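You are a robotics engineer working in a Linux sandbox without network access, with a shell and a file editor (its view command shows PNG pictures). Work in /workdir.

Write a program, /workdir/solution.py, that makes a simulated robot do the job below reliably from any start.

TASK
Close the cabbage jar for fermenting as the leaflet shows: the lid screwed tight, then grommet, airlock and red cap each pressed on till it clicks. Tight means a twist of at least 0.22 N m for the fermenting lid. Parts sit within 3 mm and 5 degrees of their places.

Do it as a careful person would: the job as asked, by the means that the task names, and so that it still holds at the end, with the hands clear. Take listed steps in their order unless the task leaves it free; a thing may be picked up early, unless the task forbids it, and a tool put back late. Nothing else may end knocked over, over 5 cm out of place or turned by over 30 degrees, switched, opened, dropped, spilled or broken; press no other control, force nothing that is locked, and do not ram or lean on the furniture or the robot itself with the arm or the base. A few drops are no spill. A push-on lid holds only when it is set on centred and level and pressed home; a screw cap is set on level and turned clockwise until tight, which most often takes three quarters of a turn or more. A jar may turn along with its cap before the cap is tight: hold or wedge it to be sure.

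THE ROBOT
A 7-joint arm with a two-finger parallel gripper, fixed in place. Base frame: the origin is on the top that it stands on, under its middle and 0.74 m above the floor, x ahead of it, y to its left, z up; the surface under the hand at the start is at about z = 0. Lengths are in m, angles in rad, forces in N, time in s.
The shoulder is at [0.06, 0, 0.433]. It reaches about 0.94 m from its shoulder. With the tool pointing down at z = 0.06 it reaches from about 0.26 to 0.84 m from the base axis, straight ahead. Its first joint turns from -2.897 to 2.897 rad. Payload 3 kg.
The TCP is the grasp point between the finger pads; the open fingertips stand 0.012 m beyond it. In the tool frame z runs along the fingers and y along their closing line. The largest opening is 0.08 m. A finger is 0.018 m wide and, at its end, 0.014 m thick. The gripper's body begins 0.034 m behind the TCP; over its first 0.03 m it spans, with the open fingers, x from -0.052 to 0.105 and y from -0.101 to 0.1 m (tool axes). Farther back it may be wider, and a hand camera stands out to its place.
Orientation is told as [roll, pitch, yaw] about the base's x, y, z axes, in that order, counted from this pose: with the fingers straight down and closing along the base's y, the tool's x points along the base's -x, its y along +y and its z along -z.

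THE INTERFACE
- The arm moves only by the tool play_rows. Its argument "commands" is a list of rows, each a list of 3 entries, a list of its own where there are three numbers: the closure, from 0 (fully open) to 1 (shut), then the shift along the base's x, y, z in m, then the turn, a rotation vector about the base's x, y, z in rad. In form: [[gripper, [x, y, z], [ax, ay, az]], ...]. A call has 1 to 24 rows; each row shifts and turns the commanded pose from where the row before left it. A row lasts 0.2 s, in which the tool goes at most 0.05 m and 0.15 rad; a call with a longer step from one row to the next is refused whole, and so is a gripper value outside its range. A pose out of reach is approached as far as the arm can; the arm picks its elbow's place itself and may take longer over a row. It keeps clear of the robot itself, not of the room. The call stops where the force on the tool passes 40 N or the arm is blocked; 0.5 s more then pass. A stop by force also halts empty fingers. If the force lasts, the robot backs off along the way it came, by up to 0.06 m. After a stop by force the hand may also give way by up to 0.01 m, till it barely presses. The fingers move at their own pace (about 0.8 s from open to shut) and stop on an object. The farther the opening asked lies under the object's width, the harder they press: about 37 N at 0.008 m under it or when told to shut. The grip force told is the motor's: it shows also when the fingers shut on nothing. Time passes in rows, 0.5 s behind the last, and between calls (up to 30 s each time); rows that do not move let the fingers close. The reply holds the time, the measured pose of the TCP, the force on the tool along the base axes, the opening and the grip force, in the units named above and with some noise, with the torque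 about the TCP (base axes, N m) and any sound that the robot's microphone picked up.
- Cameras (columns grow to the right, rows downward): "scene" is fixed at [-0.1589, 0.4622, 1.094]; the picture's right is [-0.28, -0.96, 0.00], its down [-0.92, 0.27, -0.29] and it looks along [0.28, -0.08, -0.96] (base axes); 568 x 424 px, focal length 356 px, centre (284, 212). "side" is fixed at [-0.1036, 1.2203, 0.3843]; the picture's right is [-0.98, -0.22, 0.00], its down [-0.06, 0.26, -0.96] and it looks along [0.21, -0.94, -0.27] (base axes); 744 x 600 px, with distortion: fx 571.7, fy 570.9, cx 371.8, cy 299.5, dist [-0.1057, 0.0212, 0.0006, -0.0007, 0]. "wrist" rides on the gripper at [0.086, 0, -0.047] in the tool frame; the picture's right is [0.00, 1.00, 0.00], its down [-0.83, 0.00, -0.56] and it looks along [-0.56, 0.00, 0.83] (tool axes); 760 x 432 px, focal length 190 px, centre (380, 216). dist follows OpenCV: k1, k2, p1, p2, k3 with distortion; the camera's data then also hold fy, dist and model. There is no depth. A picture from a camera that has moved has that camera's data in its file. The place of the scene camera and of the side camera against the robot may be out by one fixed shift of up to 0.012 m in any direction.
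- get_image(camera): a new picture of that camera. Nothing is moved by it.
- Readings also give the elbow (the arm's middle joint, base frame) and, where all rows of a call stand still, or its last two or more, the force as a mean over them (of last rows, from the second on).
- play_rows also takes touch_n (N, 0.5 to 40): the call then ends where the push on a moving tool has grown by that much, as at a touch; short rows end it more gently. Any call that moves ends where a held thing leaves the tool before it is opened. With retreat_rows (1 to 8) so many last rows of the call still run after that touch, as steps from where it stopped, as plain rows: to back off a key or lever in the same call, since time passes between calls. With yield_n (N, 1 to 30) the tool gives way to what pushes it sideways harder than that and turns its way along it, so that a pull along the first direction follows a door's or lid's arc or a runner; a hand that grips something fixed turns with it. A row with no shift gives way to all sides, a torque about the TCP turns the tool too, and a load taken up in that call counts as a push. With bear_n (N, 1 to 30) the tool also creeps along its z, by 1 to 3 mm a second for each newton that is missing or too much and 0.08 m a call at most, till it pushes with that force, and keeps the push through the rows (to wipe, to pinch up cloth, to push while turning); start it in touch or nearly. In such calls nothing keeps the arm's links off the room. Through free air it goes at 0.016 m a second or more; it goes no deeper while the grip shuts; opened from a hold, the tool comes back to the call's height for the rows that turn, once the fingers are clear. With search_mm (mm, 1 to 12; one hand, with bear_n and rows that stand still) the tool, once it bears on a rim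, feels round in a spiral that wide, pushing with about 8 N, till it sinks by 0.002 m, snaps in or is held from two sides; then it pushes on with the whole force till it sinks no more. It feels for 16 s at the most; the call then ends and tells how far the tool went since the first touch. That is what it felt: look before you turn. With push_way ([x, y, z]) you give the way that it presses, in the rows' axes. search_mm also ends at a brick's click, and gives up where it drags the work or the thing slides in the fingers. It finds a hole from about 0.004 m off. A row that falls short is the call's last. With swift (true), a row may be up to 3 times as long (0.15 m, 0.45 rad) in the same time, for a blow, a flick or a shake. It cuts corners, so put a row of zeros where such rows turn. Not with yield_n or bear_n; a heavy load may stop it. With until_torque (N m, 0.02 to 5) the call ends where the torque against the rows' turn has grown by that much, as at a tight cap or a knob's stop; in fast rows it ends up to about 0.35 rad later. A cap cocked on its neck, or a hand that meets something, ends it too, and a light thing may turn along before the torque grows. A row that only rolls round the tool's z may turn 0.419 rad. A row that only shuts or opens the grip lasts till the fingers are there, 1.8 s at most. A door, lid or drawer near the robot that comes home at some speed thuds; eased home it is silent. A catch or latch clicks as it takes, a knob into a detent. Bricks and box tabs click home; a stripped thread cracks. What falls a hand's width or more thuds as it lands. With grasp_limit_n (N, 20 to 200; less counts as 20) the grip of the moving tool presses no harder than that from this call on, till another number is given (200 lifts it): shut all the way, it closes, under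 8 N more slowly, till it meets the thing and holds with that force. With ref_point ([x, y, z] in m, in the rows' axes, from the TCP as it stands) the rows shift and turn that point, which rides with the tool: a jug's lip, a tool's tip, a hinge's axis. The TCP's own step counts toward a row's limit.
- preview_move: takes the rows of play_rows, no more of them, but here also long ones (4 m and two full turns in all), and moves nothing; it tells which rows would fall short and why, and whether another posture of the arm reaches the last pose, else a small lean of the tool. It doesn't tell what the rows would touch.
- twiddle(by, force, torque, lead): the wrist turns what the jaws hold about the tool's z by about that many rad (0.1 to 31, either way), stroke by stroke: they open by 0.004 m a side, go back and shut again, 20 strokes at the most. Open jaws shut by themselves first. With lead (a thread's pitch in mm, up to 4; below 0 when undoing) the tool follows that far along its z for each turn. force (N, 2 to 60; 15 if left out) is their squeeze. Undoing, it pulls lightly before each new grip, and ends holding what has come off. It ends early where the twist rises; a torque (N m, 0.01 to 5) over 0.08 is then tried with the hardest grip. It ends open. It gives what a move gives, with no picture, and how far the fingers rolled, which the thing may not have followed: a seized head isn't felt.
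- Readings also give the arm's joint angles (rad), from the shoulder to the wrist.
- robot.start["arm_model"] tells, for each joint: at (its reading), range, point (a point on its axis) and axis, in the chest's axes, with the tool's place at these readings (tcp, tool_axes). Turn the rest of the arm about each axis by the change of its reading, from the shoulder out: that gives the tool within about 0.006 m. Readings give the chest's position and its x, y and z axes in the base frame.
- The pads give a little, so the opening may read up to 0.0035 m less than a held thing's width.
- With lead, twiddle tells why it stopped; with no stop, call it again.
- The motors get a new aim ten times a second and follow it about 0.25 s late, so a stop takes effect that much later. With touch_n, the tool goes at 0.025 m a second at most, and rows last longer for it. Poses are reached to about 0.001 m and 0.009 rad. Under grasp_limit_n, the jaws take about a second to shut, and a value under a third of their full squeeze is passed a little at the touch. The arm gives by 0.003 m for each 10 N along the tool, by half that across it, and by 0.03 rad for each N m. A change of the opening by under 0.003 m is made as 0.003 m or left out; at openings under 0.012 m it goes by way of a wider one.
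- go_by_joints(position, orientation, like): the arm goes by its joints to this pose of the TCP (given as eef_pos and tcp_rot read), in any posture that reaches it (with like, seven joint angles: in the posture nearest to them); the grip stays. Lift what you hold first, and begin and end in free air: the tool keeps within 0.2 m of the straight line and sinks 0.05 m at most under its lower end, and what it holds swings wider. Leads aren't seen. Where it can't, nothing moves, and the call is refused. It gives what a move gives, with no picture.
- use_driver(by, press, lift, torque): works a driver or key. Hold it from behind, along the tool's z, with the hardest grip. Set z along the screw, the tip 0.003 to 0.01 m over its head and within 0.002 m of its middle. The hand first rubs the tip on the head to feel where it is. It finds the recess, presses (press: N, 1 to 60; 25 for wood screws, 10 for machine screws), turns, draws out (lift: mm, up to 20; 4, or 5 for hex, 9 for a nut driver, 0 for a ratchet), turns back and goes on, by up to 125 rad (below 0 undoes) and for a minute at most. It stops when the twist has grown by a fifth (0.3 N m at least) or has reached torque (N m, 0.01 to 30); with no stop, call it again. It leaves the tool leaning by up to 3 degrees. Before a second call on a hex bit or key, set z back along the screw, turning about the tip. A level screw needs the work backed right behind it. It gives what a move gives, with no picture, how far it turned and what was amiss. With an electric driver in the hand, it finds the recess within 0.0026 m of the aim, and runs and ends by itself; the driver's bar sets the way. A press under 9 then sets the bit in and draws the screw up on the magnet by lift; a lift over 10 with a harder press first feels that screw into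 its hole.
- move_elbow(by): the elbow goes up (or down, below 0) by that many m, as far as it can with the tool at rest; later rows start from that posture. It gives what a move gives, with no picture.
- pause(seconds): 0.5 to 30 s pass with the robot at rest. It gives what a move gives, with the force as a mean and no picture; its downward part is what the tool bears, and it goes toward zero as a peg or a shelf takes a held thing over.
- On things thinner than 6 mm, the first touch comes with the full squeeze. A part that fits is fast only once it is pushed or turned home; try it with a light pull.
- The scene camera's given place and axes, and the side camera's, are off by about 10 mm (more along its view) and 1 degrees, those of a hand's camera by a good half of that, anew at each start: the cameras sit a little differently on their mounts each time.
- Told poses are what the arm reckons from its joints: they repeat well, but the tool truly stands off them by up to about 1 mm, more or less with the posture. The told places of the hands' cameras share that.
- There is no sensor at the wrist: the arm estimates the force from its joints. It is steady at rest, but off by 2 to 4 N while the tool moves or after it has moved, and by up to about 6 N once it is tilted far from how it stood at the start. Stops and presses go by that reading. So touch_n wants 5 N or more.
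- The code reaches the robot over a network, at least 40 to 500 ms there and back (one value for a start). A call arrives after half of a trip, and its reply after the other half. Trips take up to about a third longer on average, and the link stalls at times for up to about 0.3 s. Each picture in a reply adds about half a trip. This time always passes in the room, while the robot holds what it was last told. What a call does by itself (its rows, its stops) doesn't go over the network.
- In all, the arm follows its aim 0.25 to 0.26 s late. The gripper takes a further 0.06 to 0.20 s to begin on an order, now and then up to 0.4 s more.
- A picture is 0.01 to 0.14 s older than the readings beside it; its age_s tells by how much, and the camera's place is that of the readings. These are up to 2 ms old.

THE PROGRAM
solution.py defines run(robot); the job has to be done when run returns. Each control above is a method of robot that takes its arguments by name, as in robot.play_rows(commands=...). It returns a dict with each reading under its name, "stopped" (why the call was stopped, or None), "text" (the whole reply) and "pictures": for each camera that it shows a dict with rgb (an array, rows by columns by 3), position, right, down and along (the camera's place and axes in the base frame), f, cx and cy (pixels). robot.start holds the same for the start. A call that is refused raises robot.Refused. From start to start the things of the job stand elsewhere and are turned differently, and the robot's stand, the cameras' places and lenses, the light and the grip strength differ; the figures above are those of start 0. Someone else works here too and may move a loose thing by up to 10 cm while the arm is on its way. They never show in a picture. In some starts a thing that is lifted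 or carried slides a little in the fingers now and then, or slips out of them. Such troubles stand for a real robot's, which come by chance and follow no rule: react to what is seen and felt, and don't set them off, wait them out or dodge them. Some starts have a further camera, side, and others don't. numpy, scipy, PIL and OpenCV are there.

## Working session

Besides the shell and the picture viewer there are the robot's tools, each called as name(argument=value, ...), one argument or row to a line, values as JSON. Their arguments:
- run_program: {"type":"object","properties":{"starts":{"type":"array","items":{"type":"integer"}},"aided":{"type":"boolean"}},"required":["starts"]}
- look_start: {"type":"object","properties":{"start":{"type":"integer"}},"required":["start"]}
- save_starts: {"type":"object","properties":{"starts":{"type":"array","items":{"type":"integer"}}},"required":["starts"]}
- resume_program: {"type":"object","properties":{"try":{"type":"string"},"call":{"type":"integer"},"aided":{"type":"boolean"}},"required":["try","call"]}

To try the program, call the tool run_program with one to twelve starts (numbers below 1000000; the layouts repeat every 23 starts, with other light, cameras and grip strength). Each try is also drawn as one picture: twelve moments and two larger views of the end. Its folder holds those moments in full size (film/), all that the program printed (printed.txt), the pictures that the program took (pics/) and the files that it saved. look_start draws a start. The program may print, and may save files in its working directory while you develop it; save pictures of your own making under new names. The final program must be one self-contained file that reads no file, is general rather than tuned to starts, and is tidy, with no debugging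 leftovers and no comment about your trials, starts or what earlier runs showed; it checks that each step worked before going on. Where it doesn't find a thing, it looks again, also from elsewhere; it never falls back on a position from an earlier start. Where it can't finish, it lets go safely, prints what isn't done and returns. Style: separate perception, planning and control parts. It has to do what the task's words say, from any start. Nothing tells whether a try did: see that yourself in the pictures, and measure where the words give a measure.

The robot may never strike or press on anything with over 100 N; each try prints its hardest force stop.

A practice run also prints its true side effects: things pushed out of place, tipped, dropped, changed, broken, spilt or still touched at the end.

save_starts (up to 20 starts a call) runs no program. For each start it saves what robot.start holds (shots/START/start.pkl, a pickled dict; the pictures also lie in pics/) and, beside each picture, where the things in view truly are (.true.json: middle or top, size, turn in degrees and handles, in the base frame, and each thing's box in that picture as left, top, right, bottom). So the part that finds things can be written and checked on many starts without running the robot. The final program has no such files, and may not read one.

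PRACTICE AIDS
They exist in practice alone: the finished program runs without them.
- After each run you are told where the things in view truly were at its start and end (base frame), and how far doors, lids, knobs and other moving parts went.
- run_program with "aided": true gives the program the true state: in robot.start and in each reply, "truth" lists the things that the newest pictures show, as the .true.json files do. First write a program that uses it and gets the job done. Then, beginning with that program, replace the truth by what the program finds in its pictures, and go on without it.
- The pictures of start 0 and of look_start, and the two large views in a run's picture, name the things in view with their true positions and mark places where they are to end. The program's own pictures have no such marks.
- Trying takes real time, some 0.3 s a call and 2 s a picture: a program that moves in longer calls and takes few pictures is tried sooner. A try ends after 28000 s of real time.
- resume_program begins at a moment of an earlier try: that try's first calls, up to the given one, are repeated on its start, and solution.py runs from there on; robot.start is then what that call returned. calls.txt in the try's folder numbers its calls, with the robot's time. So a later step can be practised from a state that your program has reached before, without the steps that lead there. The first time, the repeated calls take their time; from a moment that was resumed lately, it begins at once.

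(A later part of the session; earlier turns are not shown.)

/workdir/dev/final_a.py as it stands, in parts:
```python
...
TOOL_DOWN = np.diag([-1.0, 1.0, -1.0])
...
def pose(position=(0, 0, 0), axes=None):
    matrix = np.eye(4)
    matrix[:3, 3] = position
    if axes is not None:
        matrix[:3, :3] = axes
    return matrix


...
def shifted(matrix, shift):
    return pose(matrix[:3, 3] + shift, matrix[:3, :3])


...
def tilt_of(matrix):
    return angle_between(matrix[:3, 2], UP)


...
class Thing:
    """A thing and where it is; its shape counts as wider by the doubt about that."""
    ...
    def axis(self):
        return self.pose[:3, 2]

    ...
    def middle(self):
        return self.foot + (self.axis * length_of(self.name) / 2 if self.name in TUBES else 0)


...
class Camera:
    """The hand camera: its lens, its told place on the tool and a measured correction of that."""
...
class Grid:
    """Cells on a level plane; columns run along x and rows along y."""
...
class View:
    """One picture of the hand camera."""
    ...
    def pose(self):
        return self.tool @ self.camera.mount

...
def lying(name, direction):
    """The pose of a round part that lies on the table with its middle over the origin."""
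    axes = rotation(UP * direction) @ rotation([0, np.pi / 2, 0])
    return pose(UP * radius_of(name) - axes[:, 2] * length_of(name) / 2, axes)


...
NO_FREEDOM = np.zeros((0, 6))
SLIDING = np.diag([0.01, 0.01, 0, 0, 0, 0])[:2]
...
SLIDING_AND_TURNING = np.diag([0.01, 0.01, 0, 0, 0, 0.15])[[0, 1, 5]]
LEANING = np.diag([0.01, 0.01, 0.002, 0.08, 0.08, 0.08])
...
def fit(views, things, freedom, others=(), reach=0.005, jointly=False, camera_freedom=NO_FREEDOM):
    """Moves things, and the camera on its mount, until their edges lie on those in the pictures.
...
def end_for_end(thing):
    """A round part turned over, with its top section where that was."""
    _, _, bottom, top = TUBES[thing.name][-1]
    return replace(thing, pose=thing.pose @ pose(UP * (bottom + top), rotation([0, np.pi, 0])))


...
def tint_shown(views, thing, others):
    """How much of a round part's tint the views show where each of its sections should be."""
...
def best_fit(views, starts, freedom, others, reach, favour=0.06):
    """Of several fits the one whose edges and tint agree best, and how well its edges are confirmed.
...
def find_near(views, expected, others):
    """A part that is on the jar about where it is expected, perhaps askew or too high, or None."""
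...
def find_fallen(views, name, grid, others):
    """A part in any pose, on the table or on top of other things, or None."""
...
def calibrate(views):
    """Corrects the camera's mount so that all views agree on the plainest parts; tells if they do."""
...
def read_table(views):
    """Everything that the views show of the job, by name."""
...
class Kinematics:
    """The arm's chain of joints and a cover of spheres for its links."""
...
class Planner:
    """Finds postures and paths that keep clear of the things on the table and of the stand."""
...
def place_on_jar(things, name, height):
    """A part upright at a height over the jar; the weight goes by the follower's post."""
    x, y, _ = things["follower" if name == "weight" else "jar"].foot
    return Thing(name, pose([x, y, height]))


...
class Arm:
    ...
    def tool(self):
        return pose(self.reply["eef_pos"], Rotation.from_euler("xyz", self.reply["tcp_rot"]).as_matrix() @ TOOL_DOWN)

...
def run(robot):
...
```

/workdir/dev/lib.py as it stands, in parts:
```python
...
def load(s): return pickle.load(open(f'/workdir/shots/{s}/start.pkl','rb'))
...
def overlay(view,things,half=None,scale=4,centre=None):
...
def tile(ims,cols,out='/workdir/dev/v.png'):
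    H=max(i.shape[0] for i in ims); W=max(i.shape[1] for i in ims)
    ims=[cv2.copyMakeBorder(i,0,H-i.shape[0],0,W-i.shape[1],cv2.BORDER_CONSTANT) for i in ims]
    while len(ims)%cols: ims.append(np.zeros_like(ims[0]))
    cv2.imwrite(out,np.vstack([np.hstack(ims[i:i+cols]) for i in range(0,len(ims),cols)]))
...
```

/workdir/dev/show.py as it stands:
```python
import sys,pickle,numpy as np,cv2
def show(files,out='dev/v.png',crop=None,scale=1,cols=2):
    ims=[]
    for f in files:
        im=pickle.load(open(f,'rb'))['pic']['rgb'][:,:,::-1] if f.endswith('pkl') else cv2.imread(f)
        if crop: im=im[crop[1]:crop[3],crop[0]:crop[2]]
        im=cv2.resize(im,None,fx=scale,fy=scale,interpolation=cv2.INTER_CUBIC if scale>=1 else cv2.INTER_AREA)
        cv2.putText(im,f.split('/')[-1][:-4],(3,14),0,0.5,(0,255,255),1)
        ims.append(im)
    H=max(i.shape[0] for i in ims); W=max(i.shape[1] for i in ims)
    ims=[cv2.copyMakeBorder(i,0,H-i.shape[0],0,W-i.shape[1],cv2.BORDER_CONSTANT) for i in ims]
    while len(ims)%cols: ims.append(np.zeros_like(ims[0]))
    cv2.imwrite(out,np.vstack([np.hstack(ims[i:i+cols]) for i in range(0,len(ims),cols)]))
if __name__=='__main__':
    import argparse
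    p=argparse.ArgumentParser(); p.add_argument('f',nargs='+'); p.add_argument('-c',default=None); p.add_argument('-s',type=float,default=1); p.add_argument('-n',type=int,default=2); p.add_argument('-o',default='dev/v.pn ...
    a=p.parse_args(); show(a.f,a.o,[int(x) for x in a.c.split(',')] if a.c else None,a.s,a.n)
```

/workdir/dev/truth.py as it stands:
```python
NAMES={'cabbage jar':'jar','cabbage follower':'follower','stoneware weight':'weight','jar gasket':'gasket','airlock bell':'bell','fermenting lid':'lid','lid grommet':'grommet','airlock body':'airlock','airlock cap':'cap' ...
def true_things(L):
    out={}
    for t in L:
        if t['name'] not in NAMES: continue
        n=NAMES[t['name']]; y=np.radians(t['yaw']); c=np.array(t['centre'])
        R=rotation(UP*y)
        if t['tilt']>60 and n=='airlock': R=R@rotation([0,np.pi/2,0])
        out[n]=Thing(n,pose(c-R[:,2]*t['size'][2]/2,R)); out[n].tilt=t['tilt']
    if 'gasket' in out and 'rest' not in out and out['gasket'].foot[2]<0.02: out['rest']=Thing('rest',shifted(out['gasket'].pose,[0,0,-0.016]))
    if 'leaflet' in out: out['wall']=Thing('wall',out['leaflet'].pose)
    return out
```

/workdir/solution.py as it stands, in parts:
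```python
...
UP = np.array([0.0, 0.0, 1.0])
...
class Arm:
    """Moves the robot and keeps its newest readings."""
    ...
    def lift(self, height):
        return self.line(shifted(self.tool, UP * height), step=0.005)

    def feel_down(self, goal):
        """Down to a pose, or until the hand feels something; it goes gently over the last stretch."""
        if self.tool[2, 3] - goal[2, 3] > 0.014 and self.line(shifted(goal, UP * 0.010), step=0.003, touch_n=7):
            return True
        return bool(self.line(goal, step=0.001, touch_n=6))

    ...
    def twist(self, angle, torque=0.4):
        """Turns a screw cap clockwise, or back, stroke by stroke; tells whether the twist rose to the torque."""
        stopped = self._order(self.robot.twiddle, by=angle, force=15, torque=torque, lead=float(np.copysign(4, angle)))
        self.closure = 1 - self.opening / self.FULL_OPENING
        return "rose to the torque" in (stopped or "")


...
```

```bash
cd /workdir; cat dev/lib.py; cat dev/pics.sh; ls runs/068_start202 ; ls runs/068_start202/pics | head -70 | tr '\n' ' '; grep -n get_image runs/068_start202/calls.txt | awk '{printf "%s:%s ",$1,$2}' | sed 's/[0-9]*:\([0-9]*:\)/\1/g'
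```

```text
import pickle,time,json,glob,sys
for f in sorted(glob.glob('/workdir/src/*.py')): exec(compile(open(f).read(),f,'exec'))
exec(open('/workdir/dev/truth.py').read())
def load(s): return pickle.load(open(f'/workdir/shots/{s}/start.pkl','rb'))
def truths(s):
    T={}
    for k in (s%23,s):
      for f in glob.glob(f'/workdir/shots/{k}/pics/*.true.json'):
        for t in json.load(open(f))['things']: T[t['name']]=t
    return true_things(T.values())

def survey(s):
    d=pickle.load(open(glob.glob(f'/workdir/runs/02[23]_start{s%23+23}/survey.pkl')[0],'rb'))
    S=d['start']; tool=pose(S['eef_pos'],Rotation.from_euler('xyz',S['tcp_rot']).as_matrix()@TOOL_DOWN)
    cam=Camera(S['pictures']['wrist'],tool); V=[]
    for v in d['views']:
        p=dict(v['pic']); p['rgb']=cv2.imdecode(p['rgb'],1); V.append(View(cam,p,0.08))
    return cam,V,true_things(d['truth'].values()),S
def overlay(view,things,half=None,scale=4,centre=None):
    c=view.project(centre if centre is not None else things[0].middle); half=half or 40
    M=np.array([[scale,0,-scale*(c[0]-half)],[0,scale,-scale*(c[1]-half)]])
    im=np.clip(cv2.warpAffine(view.rgb,M,(2*half*scale,)*2,flags=cv2.INTER_CUBIC),0,255).astype(np.uint8)[:,:,::-1].copy()
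    for t in things:
        m=match_edges(view,t,[o for o in things if o is not t],0.0004)
        if m is None: continue
        for p,r,w in zip(view.project(transform(t.pose,m.points)),m.misses(t.pose),m.weights):
            cv2.circle(im,tuple((M@[*p,1]*8).round().astype(int)),9,(0,255,255) if abs(r)<1 and w>.3 else (255,0,255),-1,cv2.LINE_AA,3)
    return im
def tile(ims,cols,out='/workdir/dev/v.png'):
    H=max(i.shape[0] for i in ims); W=max(i.shape[1] for i in ims)
    ims=[cv2.copyMakeBorder(i,0,H-i.shape[0],0,W-i.shape[1],cv2.BORDER_CONSTANT) for i in ims]
    while len(ims)%cols: ims.append(np.zeros_like(ims[0]))
    cv2.imwrite(out,np.vstack([np.hstack(ims[i:i+cols]) for i in range(0,len(ims),cols)]))
def closeups(s):
    d=pickle.load(open(f'/workdir/runs/024_start{s}/survey.pkl','rb'))
    S=d['start']; tool=pose(S['eef_pos'],Rotation.from_euler('xyz',S['tcp_rot']).as_matrix()@TOOL_DOWN)
    cam=Camera(S['pictures']['wrist'],tool); V={}
    for v in d['views']:
        p=dict(v['pic']); p['rgb']=cv2.imdecode(p['rgb'],1); V.setdefault(v['tag'],[]).append(View(cam,p,0.08))
    W=true_things(d['truth'].values()); N=['lid','follower','cap','bell']
    fit(V['far'],[W[n] for n in N],SLIDING,[W['jar']],0.012,camera_freedom=MOUNT_FREEDOM)
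    fit(V['far']+V['lid']+V['follower']+V['cap'],[W[n] for n in N],SLIDING,[W['jar']],0.003,camera_freedom=MOUNT_FREEDOM)
    return cam,V,W

def replay(run):
    """camera, fit records, and a function n,opening -> View"""
    from PIL import Image
    lens,tm,corr,rec=pickle.load(open(f'/workdir/runs/{run}/fits.pkl','rb'))
    cam=Camera.__new__(Camera); cam.lens,cam.told_mount,cam.correction=lens,tm,corr
    files=sorted(glob.glob(f'/workdir/runs/{run}/pics/*_wrist.png'),key=lambda f:int(f.split('/')[-1].split('_')[0]))
    def view(n,opening):
        p=json.load(open(files[n][:-3]+'json')); p['rgb']=np.array(Image.open(files[n]).convert('RGB')); v=View(cam,p,opening); v.n=n; return v
    return cam,rec,view
def th(l): return [Thing(n,p) for n,p in l]
#!/bin/bash
# pics.sh RUN "n n n" [show options]: the n-th wrist pictures of a run
r=$1; F=($(ls /workdir/runs/$r/pics/*_wrist.png | sort -V)); L=""; for n in $2; do L="$L ${F[$n]}"; done; shift 2; echo $L | xargs -n1 basename | tr '\n' ' '; python3 /workdir/dev/show.py $L "$@"
calls.txt
film
film.png
pics
printed.txt
solution.py
000_scene.json 000_scene.png 000_side.json 000_side.png 000_wrist.json 000_wrist.png 005_wrist.json 005_wrist.png 008_wrist.json 008_wrist.png 012_wrist.json 012_wrist.png 016_wrist.json 016_wrist.png 019_wrist.json 019_wrist.png 024_wrist.json 024_wrist.png 028_wrist.json 028_wrist.png 031_wrist.json 031_wrist.png 035_wrist.json 035_wrist.png 039_wrist.json 039_wrist.png 044_wrist.json 044_wrist.png 053_wrist.json 053_wrist.png 065_wrist.json 065_wrist.png 071_wrist.json 071_wrist.png 076_wrist.json 076_wrist.png 095_wrist.json 095_wrist.png 099_wrist.json 099_wrist.png 106_wrist.json 106_wrist.png 118_wrist.json 118_wrist.png 124_wrist.json 124_wrist.png 128_wrist.json 128_wrist.png 146_wrist.json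 146_wrist.png 150_wrist.json 150_wrist.png 156_wrist.json 156_wrist.png 160_wrist.json 160_wrist.png 167_wrist.json 167_wrist.png 182_wrist.json 182_wrist.png 186_wrist.json 186_wrist.png 191_wrist.json 191_wrist.png 200_wrist.json 200_wrist.png 204_wrist.json 204_wrist.png 210_wrist.json 210_wrist.png 4:5.9 7:9.5 10:13.3 13:17.1 16:20.7 20:29.3 23:32.4 26:36.0 29:39.7 32:43.0 36:48.2 43:84.7 53:98.3 58:108.0 62:112.5 77:141.8 81:147.2 87:158.7 97:171.9 102:181.1 106:185.7 121:213.4 125:218.8 130:230.2 134:235.7 140:249.1 153:273.3 157:278.6 161:287.4 169:301.7 173:307.1 178:317.7 189:338.2 193:343.5 198:354.7 207:370.4 215:379.6 219:388.8 229:406.5 233:411.9 239:425.4 251:447.8 255:453.2 260:464.3 
```

```bash
cd /workdir; cat src/c_kin.py src/c_plan.py
```

```text
# =============================================================================
# Planning
# =============================================================================

class Kinematics:
    """The arm's chain of joints and a cover of spheres for its links."""

    MARGINS = np.array([0.045, 0.045, 0.045, 0.015, 0.045, 0.045, 0.045])  # kept from the joints' limits

    def __init__(self, start):
        model = start["arm_model"]
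        chest = pose(start["chest position"], Rotation.from_matrix(np.array(start["chest axes"]).T).as_matrix())
        self.reference = np.array(model["at"])
        self.low, self.high = np.array(model["range"]).T
        self.points = transform(chest, model["point"])
        self.axes = unit(np.array(model["axis"]) @ chest[:3, :3].T)
        self.tool = chest @ pose(model["tcp"], Rotation.from_matrix(np.array(model["tool_axes"]).T).as_matrix())
        self.shoulder = self.points[0]
        self.cross = np.array([np.cross(np.eye(3), axis) for axis in self.axes])
        self.cover = self._cover_links()

    def _cover_links(self):
        """Spheres (link, centre, radius) around elbow, forearm and wrist."""
        elbow, wrist, tcp = self.points[3], self.points[4], self.tool[:3, 3]
        across_elbow, forearm, across_wrist, along_tool = self.axes[3:]
        spheres = [(3, elbow + s * across_elbow, 0.065) for s in (-0.05, 0.05)]
        spheres += [(4, wrist - s * forearm, 0.062) for s in (0.22, 0.28, 0.34)]
        spheres += [(4, wrist - s * forearm + 0.08 * across_wrist, 0.048) for s in (0, 0.05, 0.10, 0.15)]
        spheres += [(5, wrist + s * across_wrist, 0.055) for s in (0, 0.04)]
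        spheres += [(5, tcp - s * along_tool, 0.052) for s in (0.17, 0.21, 0.25)]
        links, centres, radii = zip(*spheres)
        return np.array(links), np.array(centres), np.array(radii)

    def links(self, joints):
        """For each row of joint angles, how each link has moved from the reference posture."""
        change = np.atleast_2d(joints) - self.reference
        sine, versine = np.sin(change)[..., None, None], 1 - np.cos(change)[..., None, None]
        steps = np.tile(np.eye(4), change.shape + (1, 1))
        steps[..., :3, :3] += sine * self.cross + versine * (self.cross @ self.cross)
        steps[..., :3, 3] = self.points - np.einsum("njab,jb->nja", steps[..., :3, :3], self.points)
        for joint in range(1, 7):
            steps[:, joint] = steps[:, joint - 1] @ steps[:, joint]
        return steps

    def forward(self, joints):
        return self.links(joints)[:, 6] @ self.tool

    def link_spheres(self, joints):
        index, centres, radii = self.cover
        moved = self.links(joints)[:, index]
        return np.einsum("nsab,sb->nsa", moved[..., :3, :3], centres) + moved[..., :3, 3], radii

    def solve(self, goals, seeds, rounds=40, settle=0.0, upright=True):
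        """Joint angles for many tool poses at once, and how far each one misses (m).

        With settle, the arm's spare freedom keeps it off its limits and, if upright, its elbow up.
        """
        goals = np.reshape(goals, (-1, 4, 4))
        low, high = self.low + self.MARGINS, self.high - self.MARGINS
        joints = np.clip(np.broadcast_to(seeds, (len(goals), 7)), low, high)
        for round_ in range(rounds + 1):
            links = self.links(joints)
            tools = links[:, 6] @ self.tool
            turn = rotation_vector(goals[:, :3, :3] @ tools[:, :3, :3].transpose(0, 2, 1))
            error = np.c_[goals[:, :3, 3] - tools[:, :3, 3], 0.25 * turn]
            miss = np.linalg.norm(error, axis=1)
            if round_ == rounds or (not settle and miss.max() < 1e-5):
                return joints, miss
            axes = np.einsum("njab,jb->nja", links[..., :3, :3], self.axes)
            points = np.einsum("njab,jb->nja", links[..., :3, :3], self.points) + links[..., :3, 3]
            jacobian = np.concatenate([np.cross(axes, tools[:, None, :3, 3] - points), 0.25 * axes], 2)
            wish = np.zeros_like(joints)
            if settle and round_ < rounds - 6:
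                if upright:
                    wish[:, 2] = -joints[:, 2]
                    wish[:, 4] = -0.2 * joints[:, 4]
                wish += 3 * (np.maximum(low + 0.25 - joints, 0) - np.maximum(joints - high + 0.25, 0))
                wish *= settle
            step = self._step(jacobian, error, wish, miss)
            free = ~(((joints <= low) & (step < 0)) | ((joints >= high) & (step > 0)))
            if not free.all():
                step = self._step(jacobian * free[..., None], error, wish * free, miss)
            step *= np.minimum(1, 0.4 / np.maximum(np.abs(step).max(1, keepdims=True), 1e-9))
            joints = np.clip(joints + step, low, high)

    @staticmethod
    def _step(jacobian, error, wish, miss):
        damping = (1e-5 + 0.03 * miss)[:, None, None] * np.eye(6)
        rest = error - np.einsum("nje,nj->ne", jacobian, wish)
        weights = np.linalg.solve(jacobian.transpose(0, 2, 1) @ jacobian + damping, rest[..., None])
        return wish + (jacobian @ weights)[..., 0]

    def natural(self, goals):
        """Elbow-up joint angles for many tool poses, and how far each one misses."""
        goals = np.reshape(goals, (-1, 4, 4))
        wrists = goals[:, :3, 3] - 0.2 * goals[:, :3, 2] - self.shoulder
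        seeds = np.tile([0.0, 0.3, 0.0, 2.1, 0.0, 0.74, 0.0], (len(goals), 1))
        seeds[:, 0] = np.arctan2(wrists[:, 1], wrists[:, 0])
        seeded = self.forward(seeds)
        for seed, start, goal in zip(seeds, seeded, goals):
            left = (turn_onto(start[:3, 2], goal[:3, 2]) @ start[:3, :3]).T @ goal[:3, :3]
            middle = (self.low[6] + self.high[6]) / 2
            seed[6] = middle + (np.arctan2(left[1, 0], left[0, 0]) - middle + np.pi) % (2 * np.pi) - np.pi
        return self.solve(goals, seeds, settle=0.3)

    def slack(self, joints):
        """How far the joint nearest to a limit is from it."""
        return np.minimum(joints - self.low, self.high - joints).min(-1)


def hand_spheres():
    """Rows of x, y, z, radius that cover the gripper's body, the camera and the flange."""
    spheres = [(x, y, -0.044, 0.010) for x in (-0.011, 0.011) for y in np.linspace(-0.093, 0.093, 13)]
    spheres += [(0, y, -0.070, 0.030) for y in np.linspace(-0.074, 0.074, 7)]
    spheres += [(x, y, -0.092, 0.018) for x in (-0.015, 0.015) for y in np.linspace(-0.087, 0.087, 7)]
    spheres += [(-0.042, y, z, 0.013) for y in (-0.011, 0.011) for z in (-0.054, -0.077)]
    spheres += [(0.092, 0, -0.057, 0.020), (0.068, 0, -0.073, 0.012), (0.047, 0, -0.085, 0.012)]
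    spheres += [(0, y, -0.122, 0.026) for y in (-0.076, 0.076)] + [(0, 0, -0.125, 0.048)]
    return np.array(spheres)


def finger_spheres(openings):
    """For each opening, rows of x, y, z, radius that cover both fingers."""
    spheres = [(x, 0.007, z, 0.007) for x in (-0.003, 0.003) for z in (0.005, -0.005)]
    spheres += [(0, 0.014, -0.017, 0.012), (0, 0.017, -0.028, 0.012)]
    spheres += [(x, y, 0.011, 0.001) for x in (-0.008, 0.008) for y in (0.001, 0.013)]
    finger = spheres + np.reshape(openings, (-1, 1, 1)) * (0, 0.5, 0, 0)
    return np.hstack([finger, finger * (1, -1, 1, 1)])


def lowest_point(tool, spheres):
    return float((transform(tool, spheres[:, :3])[:, 2] - spheres[:, 3]).min())


def part_spheres(name):
    """Small spheres along the rims of a round part, in its own axes."""
    spheres = []
    for _, outer, bottom, top in TUBES[name]:
        size = min(0.004, (top - bottom) / 2)
        for height in np.linspace(bottom + size, top - size, 1 + int((top - bottom) / 0.012)):
            ring = circle(outer - size, height, int(np.clip(outer / 0.003, 4, 24)))
            spheres.append(np.c_[ring, np.full(len(ring), size)])
    return np.vstack(spheres)


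@dataclass(eq=False)
class Move:
    """A tool pose to work at, entered straight down from `rise` above it."""
    tool: np.ndarray
    opening: float
    rise: float = 0.0
    cost: float = 0.0
    hold: object = None
    entry_joints: np.ndarray = None

    @property
    def entry(self):
        return shifted(self.tool, UP * self.rise)


class Planner:
    """Finds postures and paths that keep clear of the things on the table and of the stand."""

    LEAST_ROOM = 0.003
    TRANSIT_ROOM, DROOP_ROOM = 0.025, 0.05  # the latter for the gasket, which may hang lower than it was seen
    # Changes of the seven joints that lead from the usual posture to one with the wrist swung round,
    # and to one with the elbow swung out, which reaches nearer to the shoulder.
    WRIST_SWINGS = [(0, 0, 0, 0, roll, 0.6, -roll) for roll in (-2.6, -1.8, 1.8, 2.6)]
    ELBOW_SWINGS = [(-1.1 * side, -0.5, 1.4 * side, -0.1, 1.1 * side, 0.4, -0.75 * side) for side in (-1, 1)]

    def __init__(self, kinematics, things):
        self.arm = kinematics
        self.things = things
        self.body = hand_spheres()
        self.bumps = []  # tool poses on the way to which the hand met something unseen

    def supposing(self, thing):
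        """A planner for the same table with one thing placed anew."""
        return Planner(self.arm, {**self.things, thing.name: thing})

    def distance(self, points, skip=()):
        things = [thing for name, thing in self.things.items() if name not in skip]
        return np.min([stand_distance(points)] + [thing_distance(points, thing) for thing in things], axis=0)

    def _sweep(self, tools, spheres, skip=(), table_weight=1.0):
        centres = spheres[..., :3] @ tools[:, :3, :3].transpose(0, 2, 1) + tools[:, None, :3, 3]
        shoulder = np.linalg.norm(centres - self.arm.shoulder, axis=-1) - SHOULDER_RADIUS
        around = np.minimum(self.distance(centres, skip), shoulder) - spheres[..., 3]
        return np.minimum(around, table_weight * (centres[..., 2] - spheres[..., 3])).min(1)

    def _tool_room(self, tools, openings, touching=()):
        """Free room around the hand. At work, the fingers may come near the table and what they touch."""
        fingers = self._sweep(tools, finger_spheres(openings), touching, 4.0 if touching else 1.0)
        return np.minimum(self._sweep(tools, self.body, table_weight=1.5), fingers * (2 if touching else 1))

    def _link_room(self, joints):
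        centres, radii = self.arm.link_spheres(joints)
        return (np.minimum(self.distance(centres), centres[..., 2]) - radii).min(1)

    def carry_room(self, tools, opening, held):
        """Free room around the hand and what it holds."""
        room = self._tool_room(tools, opening)
        if held is None:
            return room
        load = part_spheres(held.name)
        load[:, :3] = transform(held.pose, load[:, :3])
        return np.minimum(room, self._sweep(tools, load))

    def _transit_room(self, joints, opening, held):
        return np.minimum(self.carry_room(self.arm.forward(joints), opening, held), self._link_room(joints))

    def rank(self, moves, touching=(), swing=False):
        """The moves that the arm can make, the cheapest first, each with its posture."""
        moves, room = np.array(moves, object), np.full(len(moves), np.inf)
        for share in (0, 0.25, 0.5, 1):
            if len(moves):
                tools = np.array([shifted(move.tool, UP * share * move.rise) for move in moves])
                room = np.minimum(room, self._tool_room(tools, [move.opening for move in moves], touching))
                moves, room = moves[room >= self.LEAST_ROOM], room[room >= self.LEAST_ROOM]
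        if not len(moves):
            return []
        tools = [move.tool for move in moves]
        usual, miss = self.arm.natural(tools)
        ranked = self._feasible(moves, room, usual, miss)
        too_near = not ranked and usual[:, 3].max() > self.arm.high[3] - 0.06
        for change in self.WRIST_SWINGS * swing + self.ELBOW_SWINGS * bool(too_near):
            joints, miss = self.arm.solve(tools, usual + change, settle=0.1, upright=False)
            ranked += self._feasible(moves, room, joints, miss, surcharge=1.0)
        for move, bump in product(ranked, self.bumps):
            shift, turn = pose_gap(move.tool, bump)
            move.cost += 5 * np.exp(-shift @ shift / 0.06 ** 2 - turn @ turn / 0.8 ** 2)
        return sorted(ranked, key=lambda move: move.cost)

    def _feasible(self, moves, room, joints, miss, surcharge=0.0):
        """The moves that these postures serve, each charged for being cramped, stretched or near a joint's limit."""
        raised, raised_miss = self.arm.solve([move.entry for move in moves], joints, rounds=15)
        room = np.minimum(room, np.minimum(self._link_room(joints), self._link_room(raised)) - 0.005)
        slack = np.minimum(self.arm.slack(joints), self.arm.slack(raised))
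        stretch = np.maximum(1.0 - np.minimum(joints[:, 3], raised[:, 3]), 0)
        costs = (3 * np.maximum(1 - room / 0.018, 0) ** 2 + 2 * np.maximum(1 - slack / 0.25, 0) ** 2 + 3 * stretch
                 + 0.3 * np.abs(joints[:, 2]) + 0.15 * np.abs(joints[:, 4]) + surcharge)
        good = (np.maximum(miss, raised_miss) < 3e-4) & (room >= self.LEAST_ROOM)
        good &= np.abs(raised - joints).max(1) < 0.7
        return [replace(move, cost=move.cost + cost, entry_joints=posture)
                for move, cost, posture in zip(moves[good], costs[good], raised[good])]

    def route(self, start, goal, opening, held=None, variant=0):
        """Postures that lead from one posture to another with room to spare, or None; each variant differs."""
        ends = np.array([start, goal])
        end_room = self._transit_room(ends, opening, held)
        end_room = np.minimum(0.7 * end_room, end_room - 0.001)
        ample = self.DROOP_ROOM if held and held.name == "gasket" and variant < 2 else self.TRANSIT_ROOM

        def clear(a, b):
            postures = np.linspace(a, b, 4 + int(np.abs(b - a).max() / 0.025))
            away = np.linalg.norm(postures[:, None] - ends, axis=2)
            wanted = np.minimum((end_room + 0.035 * away).min(1), ample)
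            return all((self._transit_room(postures[i::4], opening, held) >= wanted[i::4]).all() for i in range(4))

        tools = self.arm.forward(ends)
        outward = (tools[:, :3, 3] - self.arm.shoulder) * (1, 1, 0)
        pulls = {0: (0, 0.5, 1), 1: (1,)}.get(variant, ())
        for pull, height in product(pulls, np.arange(0.08, 0.5, 0.04)):
            steps = pull * (EASY_REACH * unit(outward) - outward) + np.outer((height - tools[:, 2, 3]).clip(0), UP)
            raised = self.arm.solve([shifted(tool, step) for tool, step in zip(tools, steps)], ends)[0]
            path = [start, *raised[np.linalg.norm(steps, axis=1) > 0.002], goal]
            if all(clear(a, b) for a, b in pairwise(path)):
                return path[1:]
        return self._explore(start, goal, clear, np.random.default_rng(variant))

    def _explore(self, start, goal, clear, random):
        """Grows a tree of clear paths from each end until the two meet."""
        trees = [[[start]], [[goal]]]
        for round_ in range(400):
            grown, other = trees[round_ % 2], trees[1 - round_ % 2]
            aim = start + random.uniform() * (goal - start) + random.normal((0, -0.3, 0, -0.3, 0, 0, 0), 0.5)
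            aim = aim.clip(self.arm.low + 0.1, self.arm.high - 0.1)
            branch = min(grown, key=lambda path: np.linalg.norm(path[-1] - aim))
            tip = branch[-1] + (aim - branch[-1]) * min(1, 0.6 / np.linalg.norm(aim - branch[-1]))
            if clear(branch[-1], tip):
                grown.append(branch + [tip])
                across = min(other, key=lambda path: np.linalg.norm(path[-1] - tip))
                if clear(tip, across[-1]):
                    path = grown[-1] + across[::-1]
                    return self._shortened(path[::-1] if round_ % 2 else path, clear)
        return None

    def _shortened(self, path, clear):
        """The postures of a path after its first, without those that can be left out."""
        if len(path) == 1:
            return []
        farthest = next(index for index in range(len(path) - 1, 0, -1) if index == 1 or clear(path[0], path[index]))
        return [path[farthest]] + self._shortened(path[farthest:], clear)
```

save_starts(
  starts=[200,202,206,208,209],
)

```text
shots/200: start.pkl, pics/000_scene.true.json, pics/000_wrist.true.json, pics/000_side.true.json
shots/202: start.pkl, pics/000_scene.true.json, pics/000_wrist.true.json, pics/000_side.true.json
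shots/206: start.pkl, pics/000_scene.true.json, pics/000_wrist.true.json, pics/000_side.true.json
shots/208: start.pkl, pics/000_scene.true.json, pics/000_wrist.true.json, pics/000_side.true.json
shots/209: start.pkl, pics/000_scene.true.json, pics/000_wrist.true.json, pics/000_side.true.json
```

```bash
cd /workdir; cat >> dev/lib.py <<'EOF'
def offline(run,n=11):
    """calibrated camera, things read, view(n,opening), planner of a plain run"""
    from PIL import Image
    S=load(int(run.split('start')[1])); tool=pose(S['eef_pos'],Rotation.from_euler('xyz',S['tcp_rot']).as_matrix()@TOOL_DOWN)
    cam=Camera(S['pictures']['wrist'],tool)
    files=sorted(glob.glob(f'/workdir/runs/{run}/pics/*_wrist.png'),key=lambda f:int(f.split('/')[-1].split('_')[0]))
    def view(n,opening=0.08):
        p=json.load(open(files[n][:-3]+'json')); p['rgb']=np.array(Image.open(files[n]).convert('RGB')); v=View(cam,p,opening); v.n=n; return v
    import os; c=f'/workdir/runs/{run}/off.pkl'
    if os.path.exists(c): cam.correction,T=pickle.load(open(c,'rb')); T={k:Thing(k,p) for k,p in T.items()}
    else:
        V=[view(i) for i in range(1,n+1)]; assert calibrate(V); T=read_table(V); pickle.dump((cam.correction,{k:t.pose for k,t in T.items()}),open(c,'wb'))
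    return cam,T,view,Planner(Kinematics(S),T)
EOF
cat > /tmp/a.py <<'EOF'
exec(open('/workdir/dev/lib.py').read())
cam,T,view,P=offline('068_start202')
print({k:t.middle.round(4).tolist() for k,t in T.items()})
T['follower']=Thing('follower',pose([0.353,-0.09,0.092])); T.pop('weight')
exp=place_on_jar(T,'weight',0.0975); others=[t for k,t in T.items() if k!='wall']
ims=[]
for a,b in((22,23),(24,25),(27,28)):
    V=[view(a),view(b)]
    t,c=best_fit(V,[exp],LEANING/2,others,0.005); print(a,V[0].tool[:3,3].round(3),t.middle.round(4),np.degrees(tilt_of(t.pose)).round(1),c,tint_shown(V,t,others))
    t2=find_near(V,exp,others); print('  near',t2 and (t2.middle.round(4),np.degrees(tilt_of(t2.pose)).round(1),fit(V,[t2],NO_FREEDOM if 0 else SLIDING/100,others,0.0004)[1],tint_shown(V,t2,others)))
    if a==22: ims+=[overlay(v,[t,T['jar'],T['follower']][:1],half=70,scale=3) for v in V]+[overlay(v,[t2],half=70,scale=3) for v in V]
tile(ims,4)
EOF
python3 /tmp/a.py
```

```text
{'leaflet': [0.398, -0.5113, 0.0], 'jar': [0.3517, -0.0899, 0.075], 'lid': [0.279, -0.304, 0.0186], 'follower': [0.5637, 0.128, 0.0225], 'cap': [0.066, -0.3217, 0.006], 'bell': [0.027, -0.2179, 0.0175], 'gasket': [0.688, -0.0845, 0.0182], 'rest': [0.6885, -0.0847, 0.0], 'block': [0.1753, -0.1913, 0.0], 'weight': [0.4715, 0.3097, 0.014], 'airlock': [0.3247, 0.1269, 0.0178], 'grommet': [0.457, -0.2274, 0.0089], 'wall': [0.398, -0.5113, 0.0]}
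22 [ 0.403 -0.105  0.209] [ 0.3511 -0.0885  0.1092] 1.4 0.43814946520231074 0.5396422147750854
  near (array([ 0.3506, -0.089 ,  0.1068]), np.float64(1.8), array([0.49080926]), 0.5461905598640442)
24 [ 0.403 -0.106  0.21 ] [ 0.3512 -0.0886  0.109 ] 1.1 0.46428963916549265 0.5217952132225037
  near (array([ 0.3508, -0.089 ,  0.1071]), np.float64(1.8), array([0.48271862]), 0.5231272578239441)
27 [ 0.404 -0.105  0.21 ] [ 0.3495 -0.0901  0.1102] 0.5 0.4429288719715089 0.549907922744751
  near (array([ 0.3493, -0.089 ,  0.1072]), np.float64(1.7), array([0.48605824]), 0.5067697763442993)
```

View /workdir/dev/v.png

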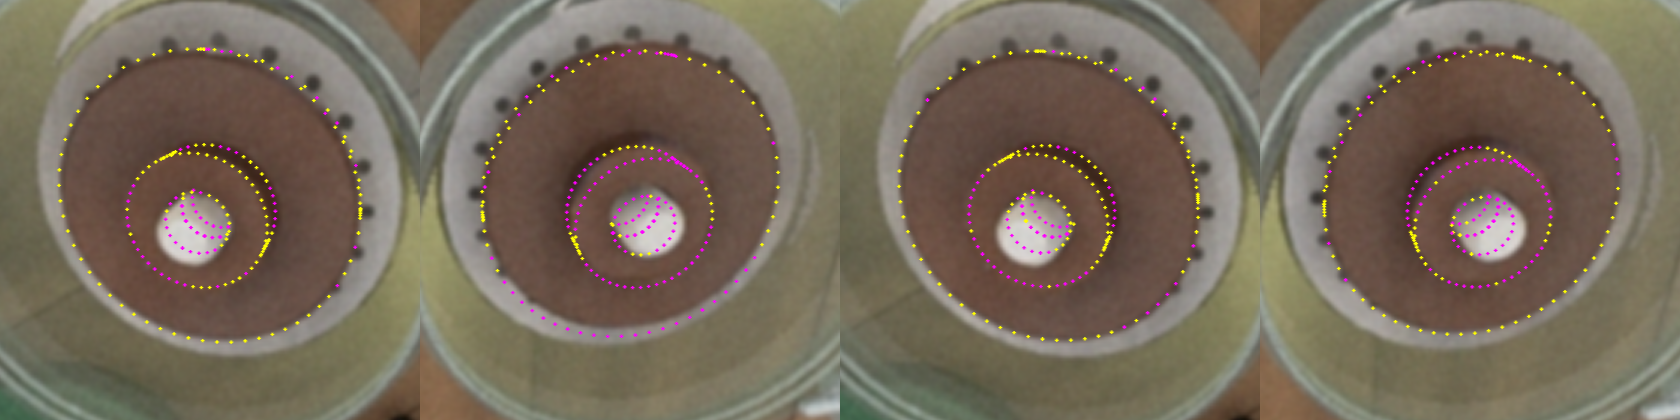

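```bash
cd /workdir; grep get_image runs/068_start209/calls.txt | awk '{printf "%d:%s@%d ",NR,$1,$2}' | tr ' ' '\n' | sed -n 44,70p | tr '\n' ' '; cat > /tmp/a.py <<'EOF'
exec(open('/workdir/dev/lib.py').read())
cam,T,view,P=offline('068_start209')
print({k:t.middle.round(4).tolist() for k,t in T.items()})
print(T['airlock'].axis)
for n in range(44,62):
    v=view(n); print(n,v.tool[:3,3].round(3),v.tool[:3,2].round(2))
EOF
python3 /tmp/a.py
```

```text
44:238@449 45:242@455 46:248@465 47:255@477 48:261@489 49:265@495 50:279@517 51:283@523 52:306@622 53:315@636 54:320@646 55:324@652 56:337@674 57:341@681 58:368@724 59:377@740 60:381@746 61:385@752 62:390@762 63:394@768 64:398@773 65:402@783 66:411@799 67:415@805 68:419@810 69:424@821 70:428@826 {'leaflet': [0.928, 0.0011, 0.0], 'jar': [0.4148, -0.09, 0.075], 'lid': [0.7131, -0.1429, 0.0186], 'follower': [0.5764, 0.1254, 0.0225], 'cap': [0.6193, -0.0516, 0.006], 'bell': [0.6988, -0.4704, 0.0175], 'gasket': [0.3392, 0.1838, 0.0182], 'rest': [0.3392, 0.1841, 0.0], 'block': [0.6138, -0.2471, 0.0], 'weight': [0.1952, 0.0748, 0.014], 'airlock': [0.8401, -0.3171, 0.0178], 'grommet': [0.669, -0.3696, 0.0089], 'wall': [0.928, 0.0011, 0.0]}
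[-7.07453557e-01  7.06759835e-01 -3.44509285e-16]
44 [ 0.414 -0.092  0.21 ] [-0.06  0.2  -0.98]
45 [ 0.414 -0.09   0.21 ] [-0.14 -0.15 -0.98]
46 [ 0.712 -0.143  0.107] [-0.  0. -1.]
47 [ 0.713 -0.142  0.037] [-0.   -0.01 -1.  ]
48 [ 0.414 -0.09   0.209] [-0. -0. -1.]
49 [ 0.413 -0.088  0.197] [-0. -0. -1.]
50 [ 0.413 -0.089  0.237] [-0.06  0.2  -0.98]
51 [ 0.412 -0.088  0.237] [-0.14 -0.15 -0.98]
52 [ 0.667 -0.37   0.091] [-0. -0. -1.]
53 [ 0.669 -0.371  0.022] [-0. -0. -1.]
54 [ 0.412 -0.089  0.215] [-0. -0. -1.]
55 [ 0.414 -0.09   0.202] [-0. -0. -1.]
56 [ 0.414 -0.092  0.241] [-0.06  0.2  -0.98]
57 [ 0.414 -0.09   0.241] [-0.14 -0.15 -0.98]
58 [ 0.82  -0.298  0.089] [ 0.45 -0.46 -0.77]
59 [ 0.654 -0.248  0.22 ] [ 0.04  0.2  -0.98]
60 [ 0.655 -0.247  0.22 ] [-0.19  0.07 -0.98]
61 [ 0.654 -0.247  0.22 ] [-0.1  -0.18 -0.98]
```

```bash
cd /workdir; cat > /tmp/a.py <<'EOF'
exec(open('/workdir/dev/lib.py').read())
cam,T,view,P=offline('068_start209')
others=[t for k,t in T.items() if k not in('wall','airlock','lid','grommet','follower','weight','gasket')]
true=Thing('airlock',shifted(lying('airlock',np.radians(135)),[0.829,-0.305,0]))
ims=[]
for n in (58,65):
    v=view(n,0.056); print(n,v.tool[:3,3].round(3),v.tool[:3,2].round(2))
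    for s in [T['airlock'],end_for_end(T['airlock']),true,end_for_end(true),Thing('airlock',shifted(lying('airlock',np.radians(-45)),[0.829,-0.305,0]))]:
        t,c=best_fit([v],[s],SLIDING_AND_TURNING,others,0.005); print('  ',s.middle.round(4),s.axis.round(2),'->',t.middle.round(4),'%.2f %.2f'%(c,tint_shown([v],t,others)))
    ims.append(overlay(v,[true],half=70,scale=3))
V=[view(i) for i in (59,60,61)]
r=find_fallen(V,'airlock',Grid(T['airlock'].middle,0.17,0.002),others); print(r and (r.middle.round(4),r.axis.round(2)))
V2=[view(i) for i in (62,63,64)]
r2=find_fallen(V2,'airlock',Grid(r.middle,0.116,0.001),others); print(r2 and (r2.middle.round(4),r2.axis.round(2)))
for s in (r2,end_for_end(r2),true):
    t,c=best_fit(V2,[s],SLIDING_AND_TURNING,others,0.005); print('  ',s.middle.round(4),s.axis.round(2),'->',t.middle.round(4),'%.2f %.2f'%(c,tint_shown(V2,t,others)))
ims+=[overlay(v,[r2],half=35,scale=6) for v in V2[:2]]
tile(ims,4)
EOF
python3 /tmp/a.py
```

```text
58 [ 0.82  -0.298  0.089] [ 0.45 -0.46 -0.77]
   [ 0.8401 -0.3171  0.0178] [-0.71  0.71 -0.  ] -> [ 0.8412 -0.319   0.0178] 0.56 0.51
   [ 0.8274 -0.3044  0.0178] [ 0.71 -0.71  0.  ] -> [ 0.8286 -0.3063  0.0178] 0.67 0.99
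   [ 0.829  -0.305   0.0178] [-0.71  0.71  0.  ] -> [ 0.8292 -0.3069  0.0178] 0.21 0.99
   [ 0.8163 -0.2923  0.0178] [ 0.71 -0.71 -0.  ] -> [ 0.816  -0.2936  0.0178] 0.16 0.51
   [ 0.829  -0.305   0.0178] [ 0.71 -0.71  0.  ] -> [ 0.8286 -0.3063  0.0178] 0.66 0.99
65 [ 0.819 -0.298  0.089] [ 0.45 -0.46 -0.77]
   [ 0.8401 -0.3171  0.0178] [-0.71  0.71 -0.  ] -> [ 0.841  -0.3187  0.0178] 0.57 0.51
   [ 0.8274 -0.3044  0.0178] [ 0.71 -0.71  0.  ] -> [ 0.8283 -0.3061  0.0178] 0.69 0.99
   [ 0.829  -0.305   0.0178] [-0.71  0.71  0.  ] -> [ 0.829  -0.3068  0.0178] 0.21 0.99
   [ 0.8163 -0.2923  0.0178] [ 0.71 -0.71 -0.  ] -> [ 0.8192 -0.2969  0.0178] 0.24 0.54
   [ 0.829  -0.305   0.0178] [ 0.71 -0.71  0.  ] -> [ 0.8283 -0.3061  0.0178] 0.69 0.99
(array([ 0.827 , -0.3052,  0.0178]), array([ 0.7 , -0.71,  0.  ]))
(array([ 0.8401, -0.3174,  0.0178]), array([-0.71,  0.7 , -0.  ]))
   [ 0.8401 -0.3174  0.0178] [-0.71  0.7  -0.  ] -> [ 0.8401 -0.3173  0.0178] 0.59 0.97
   [ 0.8273 -0.3047  0.0178] [ 0.71 -0.7   0.  ] -> [ 0.8275 -0.3051  0.0178] 0.52 0.96
   [ 0.829  -0.305   0.0178] [-0.71  0.71  0.  ] -> [ 0.8283 -0.3057  0.0178] 0.29 0.94
```

View /workdir/dev/v.png

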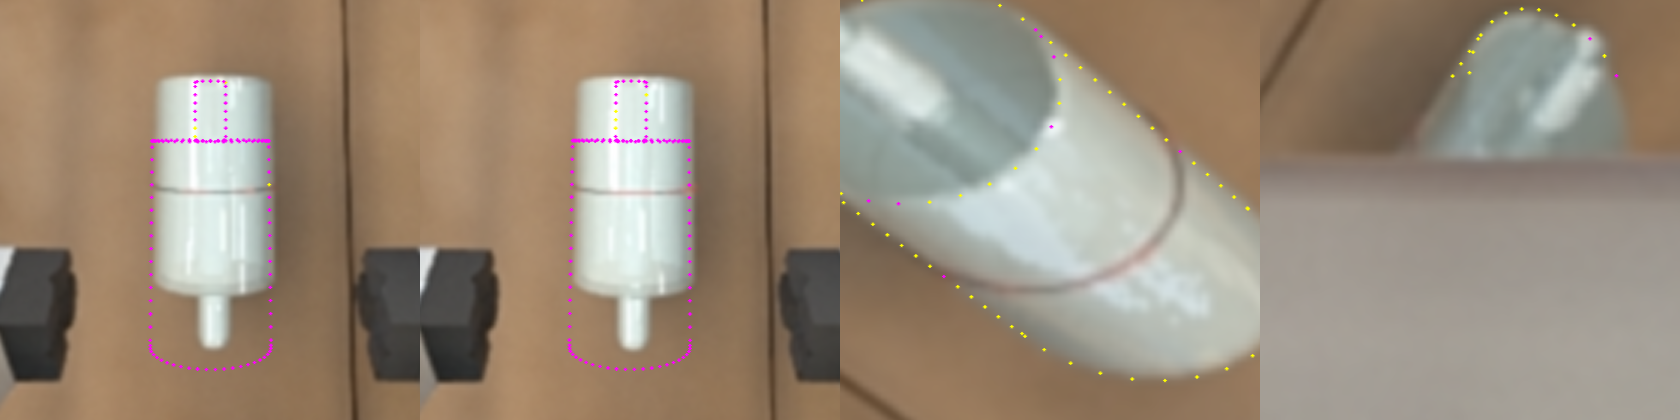

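```bash
cd /workdir; grep -n "twiddle" runs/068_start200/calls.txt | cut -d: -f2 | tr '\n' ';'; echo; grep get_image runs/068_start200/calls.txt | awk '{printf "%d:%s@%d ",NR,$1,$2}' | tr ' ' '\n' | sed -n 28,60p | tr '\n' ' '; cat dev/show.py; ls runs/068_start200/film
```

```text
350 666.4 s twiddle;353 697.2 s twiddle;356 727.1 s twiddle;359 783.8 s twiddle;362 824.9 s twiddle;365 840.2 s twiddle;383 887.0 s twiddle;386 945.6 s twiddle;389 964.9 s twiddle;392 985.1 s twiddle;
28:149@279 29:159@298 30:162@303 31:165@307 32:169@318 33:172@322 34:176@328 35:181@341 36:187@351 37:194@366 38:203@388 39:207@393 40:211@399 41:216@412 42:220@417 43:224@423 44:228@433 45:237@447 46:244@461 47:248@466 48:261@491 49:265@497 50:270@505 51:280@520 52:285@530 53:289@538 54:297@554 55:301@560 56:306@568 57:315@582 58:321@593 59:325@598 60:337@616 import sys,pickle,numpy as np,cv2
def show(files,out='dev/v.png',crop=None,scale=1,cols=2):
    ims=[]
    for f in files:
        im=pickle.load(open(f,'rb'))['pic']['rgb'][:,:,::-1] if f.endswith('pkl') else cv2.imread(f)
        if crop: im=im[crop[1]:crop[3],crop[0]:crop[2]]
        im=cv2.resize(im,None,fx=scale,fy=scale,interpolation=cv2.INTER_CUBIC if scale>=1 else cv2.INTER_AREA)
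        cv2.putText(im,f.split('/')[-1][:-4],(3,14),0,0.5,(0,255,255),1)
        ims.append(im)
    H=max(i.shape[0] for i in ims); W=max(i.shape[1] for i in ims)
    ims=[cv2.copyMakeBorder(i,0,H-i.shape[0],0,W-i.shape[1],cv2.BORDER_CONSTANT) for i in ims]
    while len(ims)%cols: ims.append(np.zeros_like(ims[0]))
    cv2.imwrite(out,np.vstack([np.hstack(ims[i:i+cols]) for i in range(0,len(ims),cols)]))
if __name__=='__main__':
    import argparse
    p=argparse.ArgumentParser(); p.add_argument('f',nargs='+'); p.add_argument('-c',default=None); p.add_argument('-s',type=float,default=1); p.add_argument('-n',type=int,default=2); p.add_argument('-o',default='dev/v.png')
    a=p.parse_args(); show(a.f,a.o,[int(x) for x in a.c.split(',')] if a.c else None,a.s,a.n)
00_0s.png
01_40s.png
02_108s.png
03_161s.png
04_229s.png
05_318s.png
06_396s.png
07_543s.png
08_826s.png
09_1049s.png
10_1228s.png
11_1373s.png
```

```bash
cd /workdir; sed -n 328,395p runs/068_start200/calls.txt | awk '{printf "%s@%s %s; ",$1,$2,substr($4,1,5)}'; echo; dev/pics.sh 068_start200 "54 55 57 58 59 60 61 62 63" -s 0.62 -n 3
```

```text
328@602.5 play_; 329@603.6 play_; 330@605.5 play_; 331@607.6 play_; 332@608.9 play_; 333@611.2 play_; 334@612.8 play_; 335@614.7 go_by; 336@616.0 play_; 337@616.4 get_i; 338@618.7 go_by; 339@620.8 go_by; 340@622.1 play_; 341@622.6 get_i; 342@624.4 play_; 343@626.0 go_by; 344@627.0 play_; 345@628.2 play_; 346@629.3 play_; 347@630.4 play_; 348@633.9 play_; 349@635.0 play_; 350@666.4 twidd; 351@668.3 play_; 352@669.5 play_; 353@697.2 twidd; 354@699.2 play_; 355@700.3 play_; 356@727.1 twidd; 357@729.6 play_; 358@730.7 play_; 359@783.8 twidd; 360@786.2 play_; 361@787.4 play_; 362@824.9 twidd; 363@826.0 play_; 364@827.1 play_; 365@840.2 twidd; 366@842.9 play_; 367@844.0 play_;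 368@845.3 play_; 369@848.5 play_; 370@849.8 play_; 371@851.8 go_by; 372@853.7 go_by; 373@855.0 play_; 374@855.4 get_i; 375@857.7 go_by; 376@859.9 go_by; 377@861.2 play_; 378@861.6 get_i; 379@866.4 play_; 380@868.0 go_by; 381@871.6 play_; 382@872.7 play_; 383@887.0 twidd; 384@888.5 play_; 385@889.6 play_; 386@945.6 twidd; 387@947.4 play_; 388@948.5 play_; 389@964.9 twidd; 390@966.4 play_; 391@967.6 play_; 392@985.1 twidd; 393@986.8 play_; 394@988.0 play_; 395@990.1 play_; 
337_wrist.png 341_wrist.png 356_wrist.png 362_wrist.png 366_wrist.png 379_wrist.png 383_wrist.png 420_wrist.png 424_wrist.png 
```

View /workdir/dev/v.png

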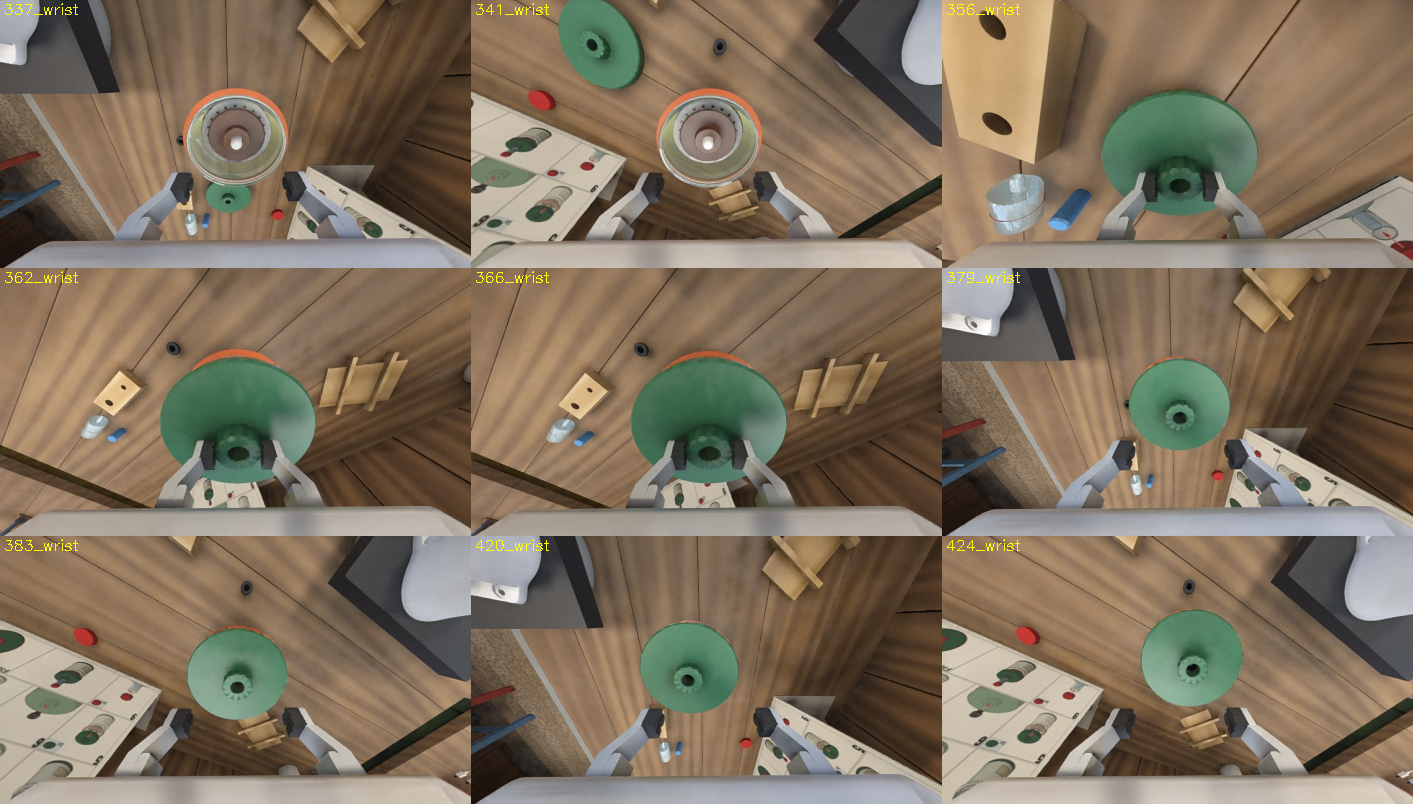

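```bash
cd /workdir; cat > /tmp/probe.py <<'EOF'
def run(robot):
    arm=Arm(robot)
    def z():
        o=robot.get_image(camera='wrist'); t={NAMES.get(t['name']):t for t in o['truth']}
        return {k:(t[k]['centre'],t[k]['tilt'],t[k]['yaw']) for k in ('jar','lid') if k in t}
    print(arm.reply['eef_pos'],arm.reply['tcp_rot'],arm.joints,z())
    for turns in range(7):
        t=arm.twist(2*np.pi); r=arm.reply
        print(t,r['clock'],r['eef_pos'],r['tcp_rot'],r['stopped'],'|',[l for l in r['text'].split('\n') if 'roll' in l or 'stroke' in l][-1:],z())
        print('   feel',arm.feel_down(shifted(arm.tool,UP*(0.157-arm.tool[2,3]))),arm.reply['eef_pos']); arm.lift(0.003)
EOF
cat src/*.py dev/truth.py /tmp/probe.py > solution.py
```

```text
(no output)
```

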